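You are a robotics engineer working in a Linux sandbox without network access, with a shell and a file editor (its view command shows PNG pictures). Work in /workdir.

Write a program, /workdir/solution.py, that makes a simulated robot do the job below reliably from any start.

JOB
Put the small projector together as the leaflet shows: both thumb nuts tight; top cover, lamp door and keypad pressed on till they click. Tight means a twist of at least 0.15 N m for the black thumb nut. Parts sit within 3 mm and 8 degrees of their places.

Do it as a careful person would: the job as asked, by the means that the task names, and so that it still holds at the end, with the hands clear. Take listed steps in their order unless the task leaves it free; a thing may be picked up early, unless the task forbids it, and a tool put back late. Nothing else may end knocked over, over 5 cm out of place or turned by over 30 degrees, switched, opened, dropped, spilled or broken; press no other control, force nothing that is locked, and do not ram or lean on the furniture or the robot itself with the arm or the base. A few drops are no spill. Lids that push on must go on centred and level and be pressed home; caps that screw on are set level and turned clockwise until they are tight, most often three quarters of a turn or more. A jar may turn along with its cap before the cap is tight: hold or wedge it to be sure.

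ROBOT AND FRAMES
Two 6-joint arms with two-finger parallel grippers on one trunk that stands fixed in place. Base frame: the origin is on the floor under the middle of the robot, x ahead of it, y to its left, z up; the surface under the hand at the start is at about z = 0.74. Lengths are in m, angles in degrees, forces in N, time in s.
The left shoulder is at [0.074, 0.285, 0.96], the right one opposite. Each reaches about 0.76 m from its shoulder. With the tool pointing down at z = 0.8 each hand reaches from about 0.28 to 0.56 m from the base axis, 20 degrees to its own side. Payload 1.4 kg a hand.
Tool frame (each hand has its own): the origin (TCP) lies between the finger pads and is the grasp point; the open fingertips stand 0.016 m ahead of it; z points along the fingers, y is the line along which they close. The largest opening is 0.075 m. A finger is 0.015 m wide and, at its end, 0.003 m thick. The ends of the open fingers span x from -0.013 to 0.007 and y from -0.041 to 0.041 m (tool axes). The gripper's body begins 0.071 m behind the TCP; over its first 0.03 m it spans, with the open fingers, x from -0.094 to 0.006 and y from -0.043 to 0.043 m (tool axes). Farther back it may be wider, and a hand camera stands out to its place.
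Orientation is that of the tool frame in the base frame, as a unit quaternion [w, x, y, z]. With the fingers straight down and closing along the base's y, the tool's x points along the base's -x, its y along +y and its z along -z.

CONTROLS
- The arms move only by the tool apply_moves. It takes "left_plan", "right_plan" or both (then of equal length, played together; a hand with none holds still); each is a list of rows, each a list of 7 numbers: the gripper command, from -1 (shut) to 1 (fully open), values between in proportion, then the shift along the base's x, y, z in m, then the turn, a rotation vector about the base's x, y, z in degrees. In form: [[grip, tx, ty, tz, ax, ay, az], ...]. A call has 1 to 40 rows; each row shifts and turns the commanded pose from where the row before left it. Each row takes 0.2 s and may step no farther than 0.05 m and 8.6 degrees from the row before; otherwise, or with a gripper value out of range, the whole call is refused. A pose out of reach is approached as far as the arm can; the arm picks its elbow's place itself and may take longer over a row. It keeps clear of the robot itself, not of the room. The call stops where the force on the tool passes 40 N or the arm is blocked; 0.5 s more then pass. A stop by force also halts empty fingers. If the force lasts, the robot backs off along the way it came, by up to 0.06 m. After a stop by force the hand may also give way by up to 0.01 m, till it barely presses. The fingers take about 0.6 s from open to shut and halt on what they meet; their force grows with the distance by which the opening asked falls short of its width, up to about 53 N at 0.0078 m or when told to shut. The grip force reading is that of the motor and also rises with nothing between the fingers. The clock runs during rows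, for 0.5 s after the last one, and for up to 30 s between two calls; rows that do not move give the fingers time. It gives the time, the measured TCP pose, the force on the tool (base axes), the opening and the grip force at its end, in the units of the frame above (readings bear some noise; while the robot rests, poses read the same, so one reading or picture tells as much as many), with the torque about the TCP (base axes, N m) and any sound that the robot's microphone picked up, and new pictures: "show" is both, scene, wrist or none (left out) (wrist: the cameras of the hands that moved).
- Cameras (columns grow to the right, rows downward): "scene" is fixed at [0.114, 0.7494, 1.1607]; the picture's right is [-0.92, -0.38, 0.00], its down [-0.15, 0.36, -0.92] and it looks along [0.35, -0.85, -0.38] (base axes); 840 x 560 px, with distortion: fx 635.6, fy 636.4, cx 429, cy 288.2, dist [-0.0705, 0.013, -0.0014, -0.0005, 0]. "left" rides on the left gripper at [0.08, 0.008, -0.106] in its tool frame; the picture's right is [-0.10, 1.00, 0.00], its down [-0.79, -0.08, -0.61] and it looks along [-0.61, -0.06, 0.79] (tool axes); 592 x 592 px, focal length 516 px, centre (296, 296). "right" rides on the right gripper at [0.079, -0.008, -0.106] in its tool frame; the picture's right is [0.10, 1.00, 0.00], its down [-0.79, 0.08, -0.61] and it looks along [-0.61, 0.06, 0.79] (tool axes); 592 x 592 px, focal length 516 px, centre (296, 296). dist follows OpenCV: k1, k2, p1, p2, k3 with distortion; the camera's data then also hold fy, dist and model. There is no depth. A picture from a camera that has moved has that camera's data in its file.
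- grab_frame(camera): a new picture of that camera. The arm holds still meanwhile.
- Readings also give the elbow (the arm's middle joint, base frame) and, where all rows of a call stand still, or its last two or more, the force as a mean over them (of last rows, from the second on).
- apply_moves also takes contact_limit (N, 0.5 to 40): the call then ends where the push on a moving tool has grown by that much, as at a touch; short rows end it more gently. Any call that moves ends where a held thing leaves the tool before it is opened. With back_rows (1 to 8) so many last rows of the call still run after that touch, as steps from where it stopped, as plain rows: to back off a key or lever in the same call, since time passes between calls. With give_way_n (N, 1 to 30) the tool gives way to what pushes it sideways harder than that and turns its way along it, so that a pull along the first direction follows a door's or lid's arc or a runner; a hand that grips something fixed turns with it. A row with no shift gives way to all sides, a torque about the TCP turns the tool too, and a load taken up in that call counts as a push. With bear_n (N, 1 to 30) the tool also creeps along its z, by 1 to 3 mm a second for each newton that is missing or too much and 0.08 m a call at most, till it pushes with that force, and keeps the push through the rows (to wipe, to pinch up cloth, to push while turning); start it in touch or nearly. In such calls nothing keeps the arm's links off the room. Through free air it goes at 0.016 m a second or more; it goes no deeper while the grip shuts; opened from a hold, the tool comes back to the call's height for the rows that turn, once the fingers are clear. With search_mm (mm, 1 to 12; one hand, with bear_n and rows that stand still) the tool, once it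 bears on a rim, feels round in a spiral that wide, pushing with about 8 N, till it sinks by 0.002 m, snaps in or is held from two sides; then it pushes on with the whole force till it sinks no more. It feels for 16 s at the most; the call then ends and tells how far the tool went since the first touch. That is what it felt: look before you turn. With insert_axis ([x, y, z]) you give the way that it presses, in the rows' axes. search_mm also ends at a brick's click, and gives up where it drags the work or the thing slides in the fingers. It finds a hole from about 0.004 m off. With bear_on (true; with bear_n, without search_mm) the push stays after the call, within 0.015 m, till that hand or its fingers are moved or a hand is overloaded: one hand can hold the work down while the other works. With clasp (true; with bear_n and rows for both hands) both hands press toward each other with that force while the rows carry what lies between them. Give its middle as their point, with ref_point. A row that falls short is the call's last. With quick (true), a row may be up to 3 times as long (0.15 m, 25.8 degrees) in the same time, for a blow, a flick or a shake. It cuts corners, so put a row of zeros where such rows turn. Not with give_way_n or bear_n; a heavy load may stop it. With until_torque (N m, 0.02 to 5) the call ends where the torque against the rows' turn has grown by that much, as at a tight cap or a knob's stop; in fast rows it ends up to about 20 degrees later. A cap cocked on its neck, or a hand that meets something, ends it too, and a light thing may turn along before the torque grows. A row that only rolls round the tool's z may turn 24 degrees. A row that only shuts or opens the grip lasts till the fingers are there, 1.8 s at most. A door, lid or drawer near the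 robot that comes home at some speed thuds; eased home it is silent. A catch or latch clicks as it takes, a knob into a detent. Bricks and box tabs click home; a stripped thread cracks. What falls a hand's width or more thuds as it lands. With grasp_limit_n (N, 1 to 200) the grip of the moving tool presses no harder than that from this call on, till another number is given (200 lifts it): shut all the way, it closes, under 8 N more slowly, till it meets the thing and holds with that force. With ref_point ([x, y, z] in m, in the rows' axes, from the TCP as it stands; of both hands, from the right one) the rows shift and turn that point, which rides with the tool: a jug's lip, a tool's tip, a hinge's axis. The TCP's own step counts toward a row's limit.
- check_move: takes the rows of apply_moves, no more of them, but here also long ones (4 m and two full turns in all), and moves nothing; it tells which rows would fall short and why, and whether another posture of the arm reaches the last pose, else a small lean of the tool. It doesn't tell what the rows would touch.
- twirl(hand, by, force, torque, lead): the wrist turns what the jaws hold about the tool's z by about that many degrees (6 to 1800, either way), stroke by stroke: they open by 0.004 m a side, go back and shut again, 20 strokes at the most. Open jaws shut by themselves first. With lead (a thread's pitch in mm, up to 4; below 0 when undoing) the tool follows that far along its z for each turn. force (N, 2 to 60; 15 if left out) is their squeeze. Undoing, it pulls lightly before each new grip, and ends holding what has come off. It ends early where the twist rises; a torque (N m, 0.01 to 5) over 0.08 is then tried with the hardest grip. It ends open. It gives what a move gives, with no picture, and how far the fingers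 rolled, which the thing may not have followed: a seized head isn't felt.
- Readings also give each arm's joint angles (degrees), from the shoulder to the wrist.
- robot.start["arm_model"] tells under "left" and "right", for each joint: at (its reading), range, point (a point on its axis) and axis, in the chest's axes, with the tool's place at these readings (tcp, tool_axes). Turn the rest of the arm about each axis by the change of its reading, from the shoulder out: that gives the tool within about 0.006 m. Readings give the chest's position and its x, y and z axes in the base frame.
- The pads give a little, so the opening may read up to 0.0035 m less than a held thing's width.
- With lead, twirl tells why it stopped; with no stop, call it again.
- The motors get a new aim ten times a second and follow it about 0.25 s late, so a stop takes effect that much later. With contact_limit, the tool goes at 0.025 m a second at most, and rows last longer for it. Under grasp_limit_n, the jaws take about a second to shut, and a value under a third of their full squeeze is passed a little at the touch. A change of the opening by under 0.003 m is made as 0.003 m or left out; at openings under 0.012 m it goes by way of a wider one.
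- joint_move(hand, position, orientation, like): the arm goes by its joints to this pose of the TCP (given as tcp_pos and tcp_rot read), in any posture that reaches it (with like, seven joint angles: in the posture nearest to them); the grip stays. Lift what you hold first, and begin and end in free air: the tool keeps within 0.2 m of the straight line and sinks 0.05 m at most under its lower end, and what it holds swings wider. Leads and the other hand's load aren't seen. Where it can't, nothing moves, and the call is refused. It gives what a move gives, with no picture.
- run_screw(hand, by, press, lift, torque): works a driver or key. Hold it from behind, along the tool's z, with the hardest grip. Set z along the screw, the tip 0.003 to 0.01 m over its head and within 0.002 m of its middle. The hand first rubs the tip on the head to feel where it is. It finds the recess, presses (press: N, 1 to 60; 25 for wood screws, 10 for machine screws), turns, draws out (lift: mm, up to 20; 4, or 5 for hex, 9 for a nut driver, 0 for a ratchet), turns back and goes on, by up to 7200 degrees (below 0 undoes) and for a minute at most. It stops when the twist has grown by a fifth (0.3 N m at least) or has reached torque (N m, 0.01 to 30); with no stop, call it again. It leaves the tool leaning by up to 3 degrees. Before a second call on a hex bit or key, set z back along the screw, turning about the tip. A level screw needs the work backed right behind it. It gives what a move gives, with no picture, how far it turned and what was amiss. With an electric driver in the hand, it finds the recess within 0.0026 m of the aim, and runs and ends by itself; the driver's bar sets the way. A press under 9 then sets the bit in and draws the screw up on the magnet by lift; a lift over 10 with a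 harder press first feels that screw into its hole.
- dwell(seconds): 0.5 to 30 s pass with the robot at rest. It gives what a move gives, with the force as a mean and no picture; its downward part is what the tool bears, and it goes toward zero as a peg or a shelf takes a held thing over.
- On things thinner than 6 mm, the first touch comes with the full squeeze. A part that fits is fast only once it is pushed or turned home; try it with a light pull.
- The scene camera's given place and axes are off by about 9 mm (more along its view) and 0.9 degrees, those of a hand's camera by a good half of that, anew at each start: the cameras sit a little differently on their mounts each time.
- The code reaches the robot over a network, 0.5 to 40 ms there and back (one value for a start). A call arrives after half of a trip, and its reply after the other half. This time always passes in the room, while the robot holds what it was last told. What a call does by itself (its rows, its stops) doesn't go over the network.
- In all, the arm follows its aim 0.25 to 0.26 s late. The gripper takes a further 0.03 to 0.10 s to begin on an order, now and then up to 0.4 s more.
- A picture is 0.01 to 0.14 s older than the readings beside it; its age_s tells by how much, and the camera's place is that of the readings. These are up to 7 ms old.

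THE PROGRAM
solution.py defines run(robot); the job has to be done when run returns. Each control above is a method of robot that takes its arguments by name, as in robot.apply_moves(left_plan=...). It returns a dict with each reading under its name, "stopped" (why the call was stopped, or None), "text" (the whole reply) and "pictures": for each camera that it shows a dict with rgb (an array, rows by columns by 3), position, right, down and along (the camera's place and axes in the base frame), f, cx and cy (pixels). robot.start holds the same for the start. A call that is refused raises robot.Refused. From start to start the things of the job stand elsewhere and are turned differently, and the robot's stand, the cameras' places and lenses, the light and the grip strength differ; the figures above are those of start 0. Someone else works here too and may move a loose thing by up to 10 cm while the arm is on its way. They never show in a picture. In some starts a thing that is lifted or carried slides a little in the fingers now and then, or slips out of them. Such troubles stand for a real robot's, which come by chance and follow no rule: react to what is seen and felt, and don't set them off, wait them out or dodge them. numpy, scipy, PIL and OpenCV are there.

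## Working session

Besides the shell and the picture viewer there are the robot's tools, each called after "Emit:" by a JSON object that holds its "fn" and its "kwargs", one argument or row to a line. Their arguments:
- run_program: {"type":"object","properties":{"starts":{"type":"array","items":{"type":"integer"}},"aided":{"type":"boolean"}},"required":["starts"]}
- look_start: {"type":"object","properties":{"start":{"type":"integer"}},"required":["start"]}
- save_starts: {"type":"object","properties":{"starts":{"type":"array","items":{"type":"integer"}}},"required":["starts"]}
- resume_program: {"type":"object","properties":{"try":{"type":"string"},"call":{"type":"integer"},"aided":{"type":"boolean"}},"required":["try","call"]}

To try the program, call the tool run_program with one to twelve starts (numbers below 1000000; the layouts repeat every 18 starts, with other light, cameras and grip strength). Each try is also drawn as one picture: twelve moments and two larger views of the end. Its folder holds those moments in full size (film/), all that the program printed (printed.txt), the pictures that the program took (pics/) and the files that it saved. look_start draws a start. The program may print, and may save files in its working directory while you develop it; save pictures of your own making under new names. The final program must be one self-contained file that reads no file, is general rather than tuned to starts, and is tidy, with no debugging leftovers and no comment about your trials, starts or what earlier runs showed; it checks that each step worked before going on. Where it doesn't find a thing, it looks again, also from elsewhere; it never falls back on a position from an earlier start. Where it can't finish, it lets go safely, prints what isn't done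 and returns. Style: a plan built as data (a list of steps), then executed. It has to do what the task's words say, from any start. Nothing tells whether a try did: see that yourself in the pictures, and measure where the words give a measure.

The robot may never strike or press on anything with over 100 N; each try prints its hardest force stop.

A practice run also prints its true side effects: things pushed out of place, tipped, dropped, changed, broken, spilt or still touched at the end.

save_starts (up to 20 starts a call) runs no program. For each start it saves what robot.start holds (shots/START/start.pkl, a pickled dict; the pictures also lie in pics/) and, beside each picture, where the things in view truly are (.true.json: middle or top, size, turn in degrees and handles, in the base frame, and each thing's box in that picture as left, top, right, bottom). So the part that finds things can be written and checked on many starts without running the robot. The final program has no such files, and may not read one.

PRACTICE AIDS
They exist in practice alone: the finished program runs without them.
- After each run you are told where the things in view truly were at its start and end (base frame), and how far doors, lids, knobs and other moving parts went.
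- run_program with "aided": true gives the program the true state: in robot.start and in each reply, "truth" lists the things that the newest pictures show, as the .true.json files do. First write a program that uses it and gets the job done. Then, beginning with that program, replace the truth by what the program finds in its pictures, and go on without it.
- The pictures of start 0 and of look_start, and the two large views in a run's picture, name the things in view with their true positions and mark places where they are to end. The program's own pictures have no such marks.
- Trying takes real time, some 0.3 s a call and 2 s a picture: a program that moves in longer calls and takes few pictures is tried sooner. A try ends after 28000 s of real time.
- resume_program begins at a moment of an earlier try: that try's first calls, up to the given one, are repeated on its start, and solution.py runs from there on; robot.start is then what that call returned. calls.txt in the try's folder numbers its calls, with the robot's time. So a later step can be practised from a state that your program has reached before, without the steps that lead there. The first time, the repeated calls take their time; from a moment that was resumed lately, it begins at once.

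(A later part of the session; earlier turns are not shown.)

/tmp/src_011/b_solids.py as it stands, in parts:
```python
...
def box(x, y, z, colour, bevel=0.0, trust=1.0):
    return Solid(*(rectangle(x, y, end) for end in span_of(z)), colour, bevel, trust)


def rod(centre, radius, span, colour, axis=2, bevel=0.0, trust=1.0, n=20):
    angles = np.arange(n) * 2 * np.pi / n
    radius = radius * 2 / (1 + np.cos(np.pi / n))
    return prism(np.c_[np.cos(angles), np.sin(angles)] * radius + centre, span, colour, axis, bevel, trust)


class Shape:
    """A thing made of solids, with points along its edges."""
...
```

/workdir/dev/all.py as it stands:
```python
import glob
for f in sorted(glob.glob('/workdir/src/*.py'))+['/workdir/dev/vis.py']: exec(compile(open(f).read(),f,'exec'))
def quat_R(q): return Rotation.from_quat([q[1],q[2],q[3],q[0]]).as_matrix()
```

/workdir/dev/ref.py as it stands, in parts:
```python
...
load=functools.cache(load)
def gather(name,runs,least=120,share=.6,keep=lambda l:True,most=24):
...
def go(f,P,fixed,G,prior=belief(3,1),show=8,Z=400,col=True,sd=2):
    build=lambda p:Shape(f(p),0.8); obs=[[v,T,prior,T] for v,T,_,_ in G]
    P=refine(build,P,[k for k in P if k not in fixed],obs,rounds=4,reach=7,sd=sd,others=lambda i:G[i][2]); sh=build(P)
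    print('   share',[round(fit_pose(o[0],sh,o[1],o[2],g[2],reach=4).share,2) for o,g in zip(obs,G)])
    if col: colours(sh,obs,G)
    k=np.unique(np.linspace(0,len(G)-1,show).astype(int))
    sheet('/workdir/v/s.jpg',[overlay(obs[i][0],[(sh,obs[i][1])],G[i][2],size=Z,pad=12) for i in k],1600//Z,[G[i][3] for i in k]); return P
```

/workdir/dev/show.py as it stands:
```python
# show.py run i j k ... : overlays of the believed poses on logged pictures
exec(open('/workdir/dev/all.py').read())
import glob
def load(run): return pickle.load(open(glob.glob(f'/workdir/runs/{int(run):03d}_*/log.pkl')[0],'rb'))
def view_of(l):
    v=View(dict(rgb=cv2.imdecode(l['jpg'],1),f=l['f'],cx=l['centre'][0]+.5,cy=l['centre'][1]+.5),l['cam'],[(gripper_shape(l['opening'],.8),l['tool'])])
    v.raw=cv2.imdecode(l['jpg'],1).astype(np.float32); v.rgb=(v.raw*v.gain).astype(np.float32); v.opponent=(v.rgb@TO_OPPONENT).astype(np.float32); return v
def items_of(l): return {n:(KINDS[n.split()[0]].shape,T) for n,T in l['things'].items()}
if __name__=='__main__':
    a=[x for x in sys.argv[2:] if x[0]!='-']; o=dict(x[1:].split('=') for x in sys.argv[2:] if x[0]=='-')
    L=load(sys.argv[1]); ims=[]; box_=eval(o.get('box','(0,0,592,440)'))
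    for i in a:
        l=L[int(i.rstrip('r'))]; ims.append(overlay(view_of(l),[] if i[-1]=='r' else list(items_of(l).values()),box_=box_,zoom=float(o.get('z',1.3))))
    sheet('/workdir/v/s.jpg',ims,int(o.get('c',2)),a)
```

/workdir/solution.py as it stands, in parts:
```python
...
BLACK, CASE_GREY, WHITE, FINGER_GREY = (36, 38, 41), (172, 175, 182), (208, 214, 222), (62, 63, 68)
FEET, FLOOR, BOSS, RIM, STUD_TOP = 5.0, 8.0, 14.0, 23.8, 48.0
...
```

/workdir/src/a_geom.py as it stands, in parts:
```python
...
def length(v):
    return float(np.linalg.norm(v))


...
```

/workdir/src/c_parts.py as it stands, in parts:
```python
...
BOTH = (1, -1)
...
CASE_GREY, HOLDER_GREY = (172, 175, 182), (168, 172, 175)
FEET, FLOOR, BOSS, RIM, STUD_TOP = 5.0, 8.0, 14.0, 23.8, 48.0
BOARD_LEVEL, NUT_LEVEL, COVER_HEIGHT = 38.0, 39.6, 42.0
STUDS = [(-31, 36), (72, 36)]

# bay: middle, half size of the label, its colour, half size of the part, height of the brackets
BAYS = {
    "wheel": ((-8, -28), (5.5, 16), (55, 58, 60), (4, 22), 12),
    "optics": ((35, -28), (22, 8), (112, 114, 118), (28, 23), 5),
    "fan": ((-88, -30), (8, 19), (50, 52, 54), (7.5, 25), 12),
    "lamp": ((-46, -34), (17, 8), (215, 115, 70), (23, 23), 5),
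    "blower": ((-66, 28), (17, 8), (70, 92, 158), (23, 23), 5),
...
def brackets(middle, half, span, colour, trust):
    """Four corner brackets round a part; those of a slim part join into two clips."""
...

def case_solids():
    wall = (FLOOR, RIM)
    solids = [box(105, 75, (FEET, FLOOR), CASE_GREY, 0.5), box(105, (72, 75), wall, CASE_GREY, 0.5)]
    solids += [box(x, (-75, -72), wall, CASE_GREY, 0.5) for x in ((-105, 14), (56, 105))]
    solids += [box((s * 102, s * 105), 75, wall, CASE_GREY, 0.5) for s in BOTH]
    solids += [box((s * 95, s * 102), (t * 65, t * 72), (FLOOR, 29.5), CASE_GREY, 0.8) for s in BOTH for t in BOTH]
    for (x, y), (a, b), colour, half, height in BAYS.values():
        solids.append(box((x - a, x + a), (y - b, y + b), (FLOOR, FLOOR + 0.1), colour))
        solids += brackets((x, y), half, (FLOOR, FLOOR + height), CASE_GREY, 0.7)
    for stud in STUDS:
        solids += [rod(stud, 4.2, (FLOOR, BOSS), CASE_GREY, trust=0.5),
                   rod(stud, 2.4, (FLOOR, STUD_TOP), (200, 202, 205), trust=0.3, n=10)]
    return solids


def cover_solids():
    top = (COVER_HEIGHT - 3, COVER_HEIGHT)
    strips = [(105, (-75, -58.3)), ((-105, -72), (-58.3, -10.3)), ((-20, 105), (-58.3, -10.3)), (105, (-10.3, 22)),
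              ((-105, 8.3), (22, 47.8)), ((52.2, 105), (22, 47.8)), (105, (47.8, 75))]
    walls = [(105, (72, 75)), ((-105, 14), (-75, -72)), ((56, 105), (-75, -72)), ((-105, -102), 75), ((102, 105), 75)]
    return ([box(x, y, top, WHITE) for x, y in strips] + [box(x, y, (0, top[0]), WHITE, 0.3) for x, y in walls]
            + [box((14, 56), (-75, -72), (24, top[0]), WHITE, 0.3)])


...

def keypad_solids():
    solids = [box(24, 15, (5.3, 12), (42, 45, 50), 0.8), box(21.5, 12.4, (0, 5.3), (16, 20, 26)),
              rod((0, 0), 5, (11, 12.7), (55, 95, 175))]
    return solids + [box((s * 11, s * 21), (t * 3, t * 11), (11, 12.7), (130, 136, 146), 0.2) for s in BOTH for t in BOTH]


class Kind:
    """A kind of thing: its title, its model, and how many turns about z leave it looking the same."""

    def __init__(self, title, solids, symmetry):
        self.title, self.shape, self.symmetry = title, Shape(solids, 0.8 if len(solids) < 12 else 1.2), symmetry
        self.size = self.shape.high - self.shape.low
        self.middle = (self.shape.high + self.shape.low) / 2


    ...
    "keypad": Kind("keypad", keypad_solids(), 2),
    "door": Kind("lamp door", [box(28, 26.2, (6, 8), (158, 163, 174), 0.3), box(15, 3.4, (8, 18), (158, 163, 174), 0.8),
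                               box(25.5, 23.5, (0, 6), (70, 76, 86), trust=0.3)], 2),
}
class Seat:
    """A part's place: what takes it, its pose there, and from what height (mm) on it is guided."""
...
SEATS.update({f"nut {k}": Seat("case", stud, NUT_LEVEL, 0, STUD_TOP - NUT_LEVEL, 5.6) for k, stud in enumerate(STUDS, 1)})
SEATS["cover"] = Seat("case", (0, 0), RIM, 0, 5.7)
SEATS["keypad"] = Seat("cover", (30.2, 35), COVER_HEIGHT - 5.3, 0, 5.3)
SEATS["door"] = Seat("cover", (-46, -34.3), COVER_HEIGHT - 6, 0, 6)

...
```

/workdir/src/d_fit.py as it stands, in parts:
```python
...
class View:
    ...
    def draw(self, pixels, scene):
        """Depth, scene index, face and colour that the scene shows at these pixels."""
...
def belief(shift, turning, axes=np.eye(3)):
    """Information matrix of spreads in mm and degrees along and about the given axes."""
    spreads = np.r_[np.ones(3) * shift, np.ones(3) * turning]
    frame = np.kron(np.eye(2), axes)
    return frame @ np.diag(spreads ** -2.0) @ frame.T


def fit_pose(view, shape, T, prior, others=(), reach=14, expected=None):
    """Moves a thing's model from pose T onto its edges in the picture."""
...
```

View /workdir/v/s.jpg

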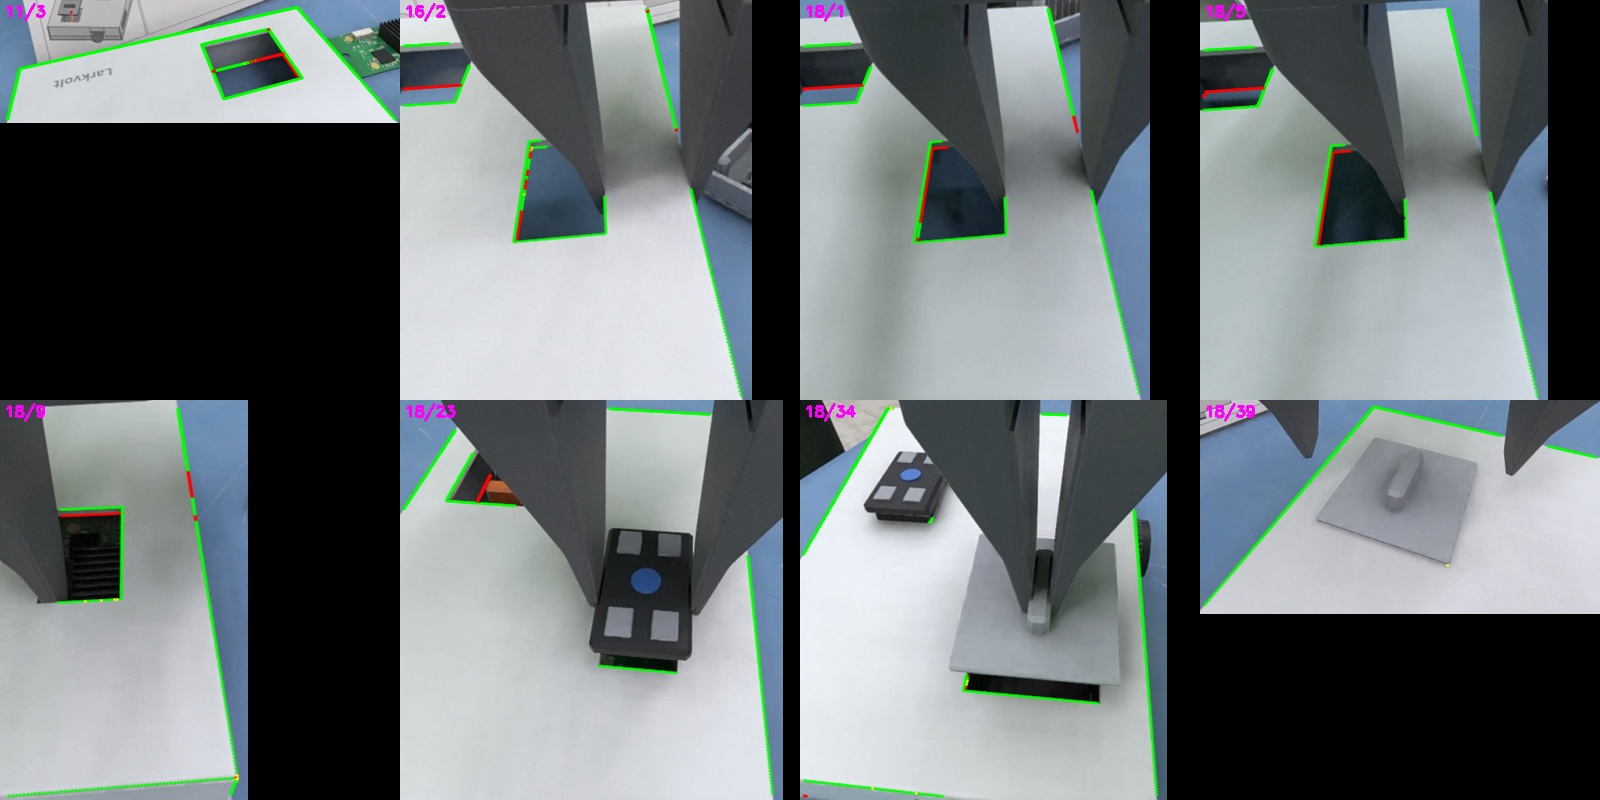

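```bash
cd /workdir; python - <<'E'
p='src/c_parts.py'; s=open(p).read()
s=s.replace("38.0, 39.6, 42.0","38.0, 39.6, 43.0")
old=s[s.index("    strips = [(105, (-75, -58.3))"):s.index("    walls = [(105, (72, 75))")]
s=s.replace(old,'''    strips = [(104.6, (-74.6, -58)), ((-104.6, -72), (-58, -10)), ((-20, 104.6), (-58, -10)), (104.6, (-10, 22)),
              ((-104.6, 8), (22, 48)), ((52, 104.6), (22, 48)), (104.6, (48, 74.6))]
''')
old=s[s.index("def keypad_solids"):s.index("class Kind:")]
s=s.replace(old,'''def keypad_solids():
    solids = [box(24.5, 15.5, (4.7, 11), (38, 41, 46), 1.4), box(21.5, 12.5, (0, 4.7), (12, 16, 22)),
              rod((0, 0), 5, (10, 12), (48, 88, 160))]
    return solids + [box((s * 11, s * 21), (t * 3, t * 11), (10, 12), (122, 128, 138), 0.1) for s in BOTH for t in BOTH]


''')
s=s.replace('''[box(28, 26.2, (6, 8), (158, 163, 174), 0.3), box(15, 3.4, (8, 18), (158, 163, 174), 0.8),
                               box(25.5, 23.5, (0, 6), (70, 76, 86), trust=0.3)]''','''[box(28.5, 26.5, (6, 8.2), (150, 156, 166), 0.35), box(15.2, 3.4, (8.2, 19), (150, 156, 166), 1, 0.5),
                               box(25.5, 23.5, (0, 6), (50, 58, 68), trust=0.3)]''')
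s=s.replace('''Seat("cover", (30.2, 35), COVER_HEIGHT - 5.3, 0, 5.3)''','''Seat("cover", (30, 35), COVER_HEIGHT - 4.7, 0, 4.7)''').replace("(-46, -34.3), COVER","(-46, -34), COVER")
open(p,'w').write(s)
E
grep -n "see#" runs/011_*/printed.txt | tail -12 | cut -c1-200; python - <<'E'
exec(open('/workdir/dev/ref.py').read())
for r in (11,15,16): print(r,[(i,l['held']) for i,l in enumerate(load(r)) if 'case' in l['things'] and length(l['things']['case'][:3,3]-l['cam'][:3,3])<.25][-14:])
E
```

```text
236: 633.1     see#80 spacer 2 0.59/55 d0.1,0.0 | case 0.71/381 d0.9,0.1 | optics 0.52/569 d0.0,0.0 | mains 0.75/346 d0.1,0.0 | filter 0.60/333 d0.0,0.0 | wheel 0.20/164 d0.1,0.0 REJ | speaker 0.71/23
239: 651.8     see#81 case 0.62/433 d0.8,0.0 | optics 0.55/321 d0.1,0.0 | mains 0.61/884 d0.1,0.0 | filter 0.65/329 d0.1,0.1 | wheel 0.50/31 d0.0,0.0 REJ | speaker 0.64/240 d0.0,0.0 | spacer 2 0.70/68
243: 662.0     see#82 cover 0.72/62 d3.2,0.1 | video 0.81/900 d0.8,0.1 | optics 0.25/93 d1.2,0.1 REJ
247: 669.7     see#83 video 0.72/701 d2.8,0.4 | cover 0.64/62 s13 d2.3,0.2 | optics 0.69/158 d1.9,0.1
249: 674.2     see#84 video 0.75/891 d0.1,0.1
252: 681.2     see#85 video 0.85/900 d1.0,0.1
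254: 685.8     see#86 video 0.89/847 d2.8,0.2
260: 697.9     see#87 video 0.93/845 d1.6,0.5
264: 708.0     see#88 video 0.90/566 d0.8,0.5
266: 718.1     see#89 video 0.57/565 d0.2,0.1 | case 0.61/298 d1.5,0.1 | optics 0.40/464 d0.1,0.0 REJ | lamp 0.66/93 d0.4,0.1 | ballast 0.52/31 d0.2,0.1 | filter 0.78/182 d0.1,0.1 | wheel 0.61/243 d0.
268: 721.6     see#90 video 0.54/562 d0.0,0.0 | case 0.62/309 s9 d1.9,0.2 | optics 0.26/359 d0.1,0.0 REJ | lamp 0.50/69 d0.1,0.0 REJ | ballast 0.41/34 d0.1,0.0 REJ | filter 0.91/145 d0.3,0.1 | wheel 0
271: 736.4     see#91 case 0.66/512 d0.8,0.1 | video 0.51/856 d1.1,0.5 | optics 0.40/180 d0.3,0.1 REJ | lamp 0.68/84 d0.4,0.1 | ballast 0.33/82 d0.2,0.1 REJ | filter 0.83/107 d0.2,0.1 | wheel 0.57/186
11 [(68, None), (71, 'spacer 1'), (72, 'spacer 1'), (73, None), (77, 'spacer 2'), (78, 'spacer 2'), (79, 'spacer 2'), (80, 'spacer 2'), (81, None), (82, None), (83, 'video'), (89, 'video'), (90, 'video'), (91, None)]
15 [(28, None), (29, None), (30, None), (31, None), (32, None), (33, None), (34, None), (35, None), (36, None), (37, None), (38, None), (39, None), (40, None), (41, None)]
16 []
```

```bash
cd /workdir; python dev/show.py 11 81r 81 91r 91 -z=1.3 -c=2 -box='(0,0,592,470)'
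```

```text
(no output)
```

View /workdir/v/s.jpg

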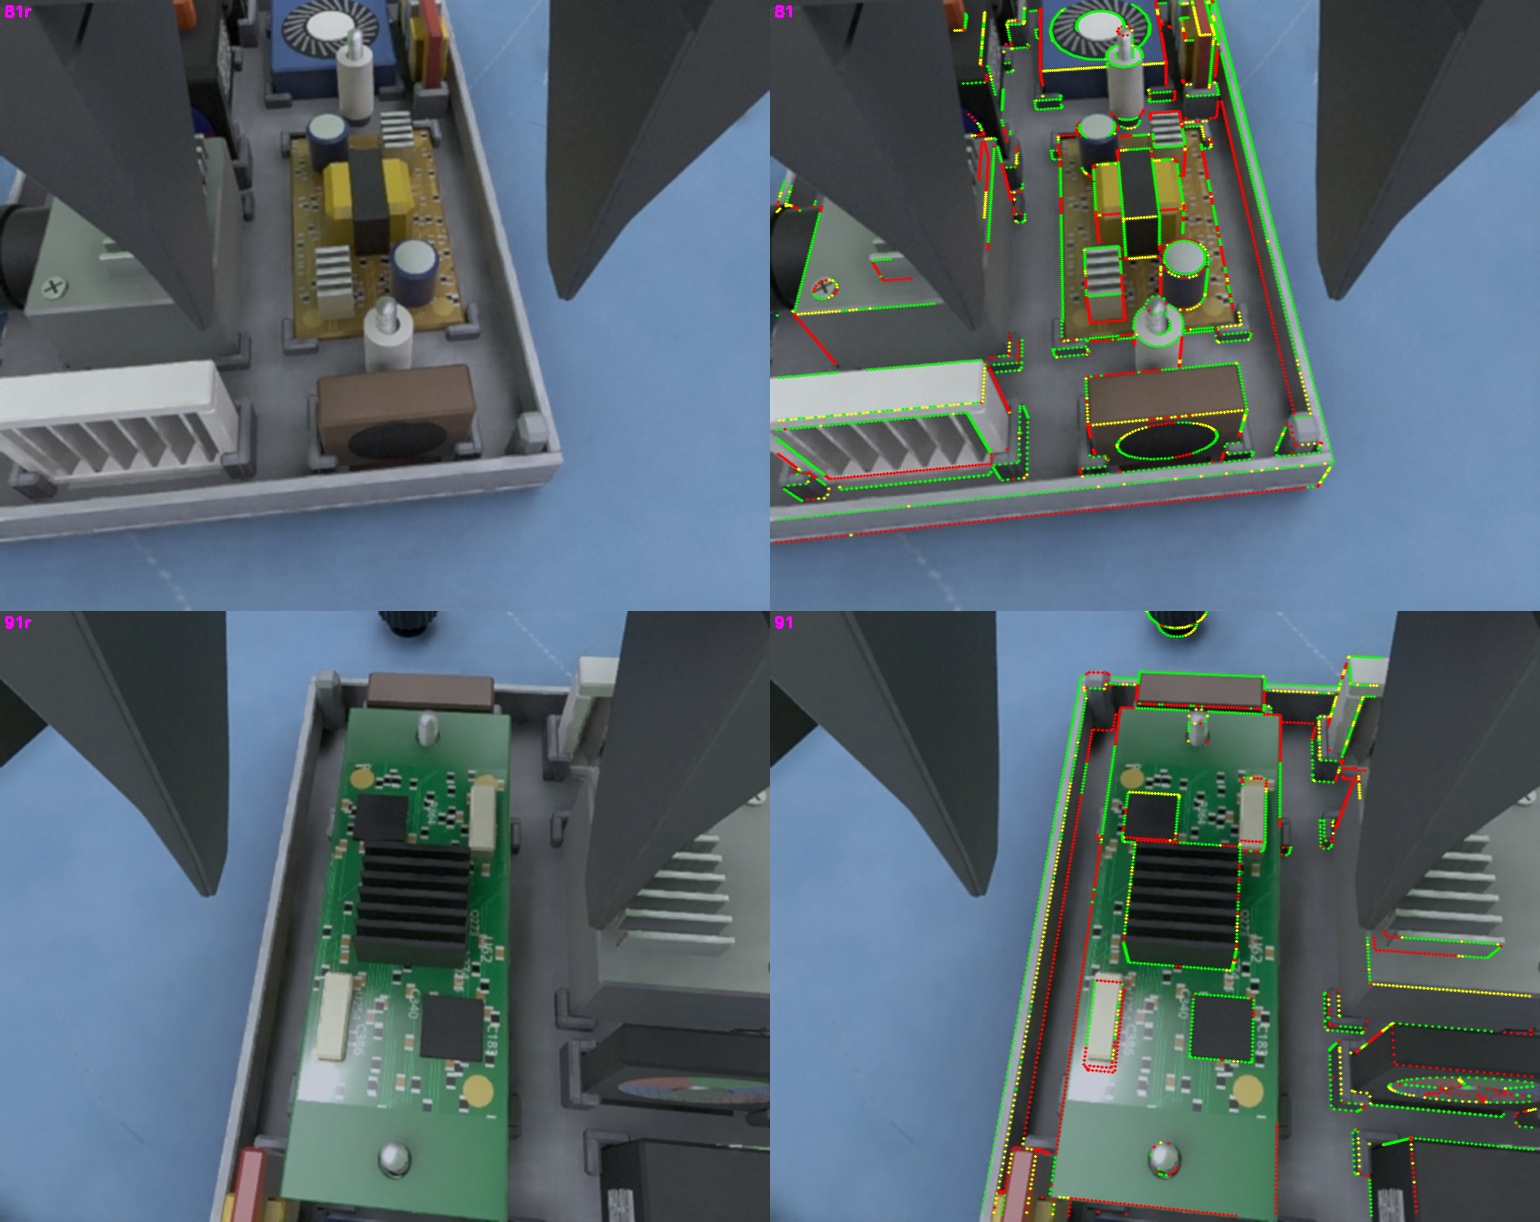

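```bash
cd /workdir; cat > /tmp/t.py <<'E'
exec(open('/workdir/dev/ref.py').read())
L=load(11)
for i,l in enumerate(L):
    if 'case' not in l['things']: continue
    T=l['things']['case']; v=view_of(l); it=items_of(l); sh,_=it.pop('case')
    n=sum(length(P[:2,3]-T[:2,3])<.11 and P[2,3]<.785 and k!=l['held'] for k,(_,P) in it.items())
    g=np.mgrid[0:592:5,0:470:5].reshape(2,-1).T; d,th,f,c=v.draw(g,[(sh,T)]+list(it.values())+v.fingers); m=th==0
    o=sh.owner[f[m]]; up=(sh.normals[f[m]]@T[2,:3])>.5; col=v.rgb[g[m,1],g[m,0]].mean(1)
    if m.sum()>900 and i%2: print(i,n,l['held'],'floor',np.percentile(col[(o==0)&up],[25,50,75]).round(),'walltop',np.median(col[(o>0)&(o<6)&up]).round(),'wallside',np.median(col[(o>0)&(o<6)&~up]).round(),'br top',np.median(col[(o>10)&up&(c[m].mean(1)>170)]).round(),'side',np.median(col[(o>10)&~up]).round())
G=gather('case',[11,15],250,.55,most=24); print(len(G))
def f(p):
    wall=(p['zb'],p['rim']); C=CASE_GREY
    s=[box(102,72,(6.5,FLOOR),(130,133,140),trust=0),box(105,(72,75),wall,C,.5)]+[box(x,(-75,-72),wall,C,.5) for x in((-105,14),(56,105))]+[box((s*102,s*105),75,wall,C,.5) for s in BOTH]
    s+=[box((14,56),(-75,-72),(p['zb'],FLOOR),C,.5)]
    s+=[box((s*p['p0'],s*p['p1']),(t*p['p2'],t*p['p3']),(7,p['pz']),C,p['pb']) for s in BOTH for t in BOTH]
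    return s+case_solids()[10:]
for pb in(.8,2): go(f,dict(zb=5.5,rim=23.8,p0=95,p1=102,p2=65,p3=72,pz=31,pb=pb),['pb'],G,col=False,Z=530,show=6)
E
python /tmp/t.py
```

```text
11 0 None floor [136. 155. 163.] walltop 157.0 wallside 92.0 br top 128.0 side 71.0
13 0 optics floor [144. 159. 177.] walltop 186.0 wallside 78.0 br top 152.0 side 75.0
17 0 case floor [192. 224. 245.] walltop 192.0 wallside 108.0 br top 160.0 side 90.0
19 0 None floor [120. 137. 148.] walltop 146.0 wallside 70.0 br top 107.0 side 71.0
23 0 wheel floor [152. 172. 184.] walltop 147.0 wallside 63.0 br top 122.0 side 65.0
27 1 optics floor [114. 141. 163.] walltop 156.0 wallside 66.0 br top 104.0 side 67.0
29 2 None floor [ 92. 128. 145.] walltop 131.0 wallside 54.0 br top 101.0 side 56.0
33 2 fan floor [ 95. 170. 186.] walltop 151.0 wallside 91.0 br top 112.0 side 46.0
37 3 lamp floor [125. 159. 171.] walltop 132.0 wallside 65.0 br top 120.0 side 60.0
39 4 None floor [126. 170. 188.] walltop 143.0 wallside 96.0 br top 116.0 side 56.0
41 4 blower floor [117. 124. 132.] walltop 121.0 wallside 89.0 br top 93.0 side 60.0
43 4 blower floor [ 78. 117. 152.] walltop 136.0 wallside 90.0 br top 70.0 side 42.0
47 5 ballast floor [ 75.  99. 128.] walltop 140.0 wallside 81.0 br top 78.0 side 44.0
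49 6 None floor [ 77. 117. 150.] walltop 140.0 wallside 89.0 br top 76.0 side 50.0
53 6 mains floor [61. 76. 87.] walltop 143.0 wallside 39.0 br top 71.0 side 55.0
57 7 filter floor [ 83. 109. 134.] walltop 169.0 wallside 73.0 br top 139.0 side 58.0
59 8 None floor [ 73. 102. 125.] walltop 162.0 wallside 105.0 br top 108.0 side 55.0
67 8 speaker floor [62. 73. 81.] walltop 143.0 wallside 97.0 br top 85.0 side 40.0
71 9 spacer 1 floor [ 89. 113. 129.] walltop 169.0 wallside 107.0 br top 99.0 side 59.0
73 10 None floor [ 68. 102. 122.] walltop 168.0 wallside 114.0 br top 88.0 side 52.0
77 10 spacer 2 floor [65. 78. 93.] walltop 138.0 wallside 83.0 br top 76.0 side 44.0
79 10 spacer 2 floor [64. 78. 91.] walltop 138.0 wallside 83.0 br top 73.0 side 46.0
81 11 None floor [59. 69. 77.] walltop 138.0 wallside 87.0 br top 72.0 side 37.0
89 11 video floor [46. 59. 71.] walltop 144.0 wallside 43.0 br top 55.0 side 36.0
91 12 None floor [45. 57. 67.] walltop 141.0 wallside 31.0 br top 56.0 side 41.0
24
zb=2.41(0.2)  rim=23.69  p0=94.30  p1=102.09  p2=65.26  p3=71.75  pz=30.77
   share [0.86, 0.82, 0.89, 0.86, 0.91, 0.77, 0.84, 0.79, 0.86, 0.78, 0.75, 0.74, 0.72, 0.72, 0.69, 0.66, 0.64, 0.66, 0.73, 0.79, 0.79, 0.79, 0.8, 0.77]
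zb=2.37(0.2)  rim=23.69  p0=93.98  p1=102.44  p2=64.81  p3=72.20  pz=31.09
   share [0.86, 0.82, 0.89, 0.85, 0.91, 0.76, 0.85, 0.79, 0.84, 0.76, 0.74, 0.75, 0.73, 0.7, 0.66, 0.64, 0.63, 0.63, 0.68, 0.77, 0.78, 0.78, 0.8, 0.75]
```

View /workdir/v/s.jpg

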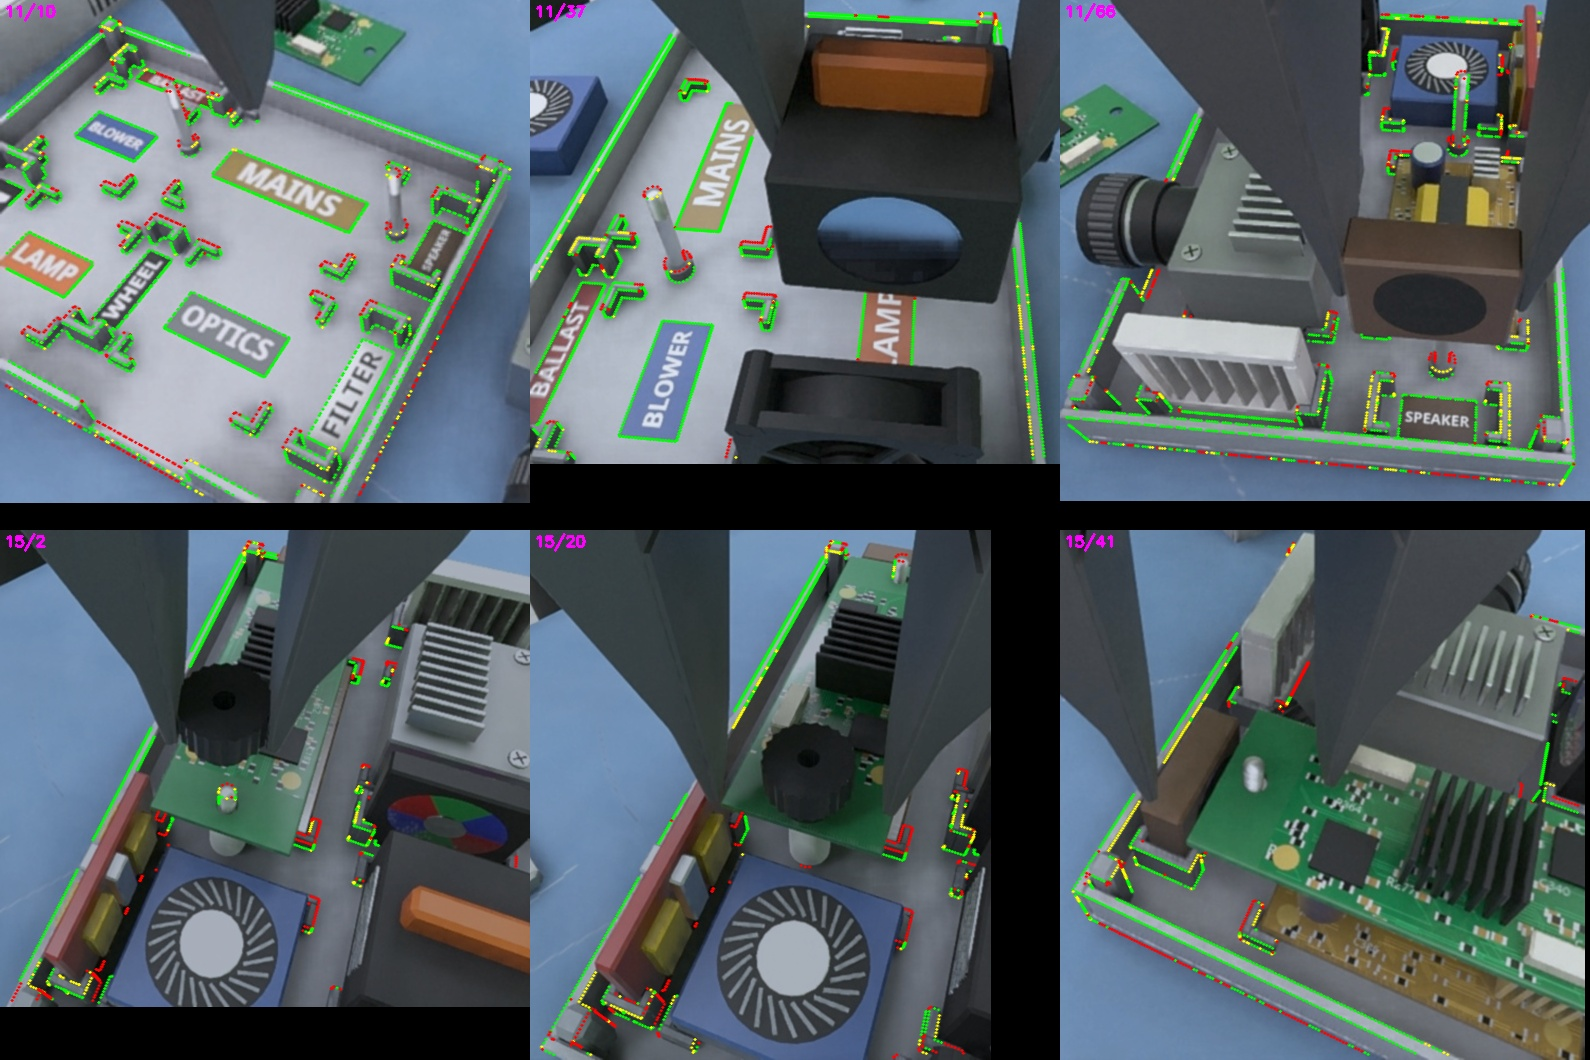

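```bash
cd /workdir; python - <<'E'
p='src/c_parts.py'; s=open(p).read()
old=s[s.index("def case_solids"):s.index("def cover_solids")]
s=s.replace(old,'''def case_solids(parts=0):
    """The case; its floor gets less light the more parts it holds."""
    dim, wall = lambda colour: np.multiply(colour, 1 - 0.05 * parts), (FEET + 1, RIM)
    solids = [box(105, 75, (FEET, FLOOR - 0.1), CASE_GREY, trust=0), box(102, 72, (FEET + 1, FLOOR), dim(CASE_GREY), trust=0)]
    solids += [box(x, y, wall, CASE_GREY, 0.5) for x, y in WALLS]
    solids += [box((s * 95, s * 102), (t * 65, t * 72), (FEET + 1, POST_TOP), CASE_GREY, 1.4, 0.5) for s in BOTH for t in BOTH]
    for (x, y), (a, b), colour, half, height in BAYS.values():
        solids.append(box((x - a, x + a), (y - b, y + b), (FLOOR, FLOOR + 0.1), dim(colour)))
        solids += brackets((x, y), half, (FLOOR, FLOOR + height), dim(CASE_GREY) * 0.93, 0.7 - 0.03 * parts)
    for stud in STUDS:
        solids += [rod(stud, 4.2, (FLOOR, BOSS), dim(CASE_GREY), trust=0.3),
                   rod(stud, 2.4, (FLOOR, STUD_TOP), (190, 192, 195), bevel=0.8, trust=0.3, n=10)]
    return solids


''')
s=s.replace("FEET, FLOOR, BOSS, RIM, STUD_TOP = 5.0, 8.0, 14.0, 23.8, 48.0","FEET, FLOOR, BOSS, RIM, POST_TOP, STUD_TOP = 5.0, 8.0, 14.0, 23.8, 31.0, 48.0")
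s=s.replace("STUDS = [(-31, 36), (72, 36)]\n","STUDS = [(-31, 36), (72, 36)]\nWALLS = [(105, (72, 75)), ((-105, 14), (-75, -72)), ((56, 105), (-75, -72)), ((-105, -102), 75), ((102, 105), 75)]\n")
s=s.replace("    walls = [(105, (72, 75)), ((-105, 14), (-75, -72)), ((56, 105), (-75, -72)), ((-105, -102), 75), ((102, 105), 75)]\n","").replace("for x, y in walls]","for x, y in WALLS]")
s=s.replace('Seat("case", (0, 0), RIM, 0, 5.7)','Seat("case", (0, 0), RIM, 0, POST_TOP - RIM)')
open(p,'w').write(s)
E
cat > /tmp/t.py <<'E'
exec(open('/workdir/dev/ref.py').read())
for r,idx in((11,range(19,92)),(15,range(0,42,6))):
  L=load(r)
  for i in idx:
    l=L[i]; T=l['things']['case']; v=view_of(l); it=items_of(l)
    ins=[k for k,(_,P) in it.items() if k!='case' and length(P[:2,3]-T[:2,3])<.11 and P[2,3]<.788 and k!=l['held']]
    if length(T[:3,3]-l['cam'][:3,3])>.25 or (l['held'] and i%4): continue
    it['case']=(Shape(case_solids(min(12,len(ins)))),T); out=[]
    for k in ['case']+ins:
        f=fit_pose(v,it[k][0],it[k][1],belief(.7,.4),[x for n,x in it.items() if n!=k],7)
        if f.count>150: out.append(f'{k[:4]} {f.share:.2f}')
    print(r,i,l['held'],*out)
E
python /tmp/t.py
```

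```text
11 19 None case 0.90
11 24 None case 0.95 whee 0.90
11 28 optics case 0.94 whee 0.71
11 29 None case 0.93 whee 0.74 opti 0.58
11 34 None case 0.94 whee 0.89 opti 0.84 fan 0.84
11 39 None case 0.93 whee 0.81 opti 0.71 lamp 0.73
11 40 None case 0.85
11 44 None case 0.94 opti 0.54 lamp 0.65 blow 0.87
11 48 ballast case 0.89 blow 0.88
11 49 None case 0.93 ball 0.63 blow 0.94
11 52 mains case 0.92 whee 0.54 opti 0.68
11 54 None case 0.92 whee 0.68 opti 0.75 main 0.70
11 59 None case 0.95 whee 0.77 opti 0.74 lamp 0.78 blow 0.75 main 0.66 filt 0.86
11 68 None case 0.91 opti 0.71 lamp 0.74 ball 0.64 blow 0.72 main 0.80 filt 0.87 spea 0.87
11 72 spacer 1 case 0.92 opti 0.72 fan 0.88 lamp 0.71 ball 0.66 blow 0.95 main 0.70 filt 0.88
11 73 None case 0.86 whee 0.49 opti 0.81 lamp 0.79 ball 0.71 blow 0.93 main 0.67
11 80 spacer 2 case 0.94 whee 0.81 opti 0.79 blow 0.74 main 0.67 filt 0.88 spea 0.79
11 81 None case 0.93 opti 0.82 ball 0.77 blow 0.91 main 0.65 filt 0.90 spea 0.75
11 82 None
11 91 None case 0.95 whee 0.66 vide 0.82
15 0 None case 0.74
15 6 None case 0.77 whee 0.56 lamp 0.60 ball 0.65 blow 0.80 vide 0.49
15 12 None case 0.76 whee 0.61 lamp 0.61 ball 0.64 blow 0.80 vide 0.53
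15 18 None case 0.81 whee 0.58 lamp 0.61 ball 0.64 blow 0.80 vide 0.53
15 24 nut 2 case 0.97 whee 0.65 opti 0.91 vide 0.84
15 30 None case 0.96 opti 0.88 main 0.51 filt 0.81 vide 0.76
15 36 None case 0.95 opti 0.88 main 0.54 filt 0.82 vide 0.78
```

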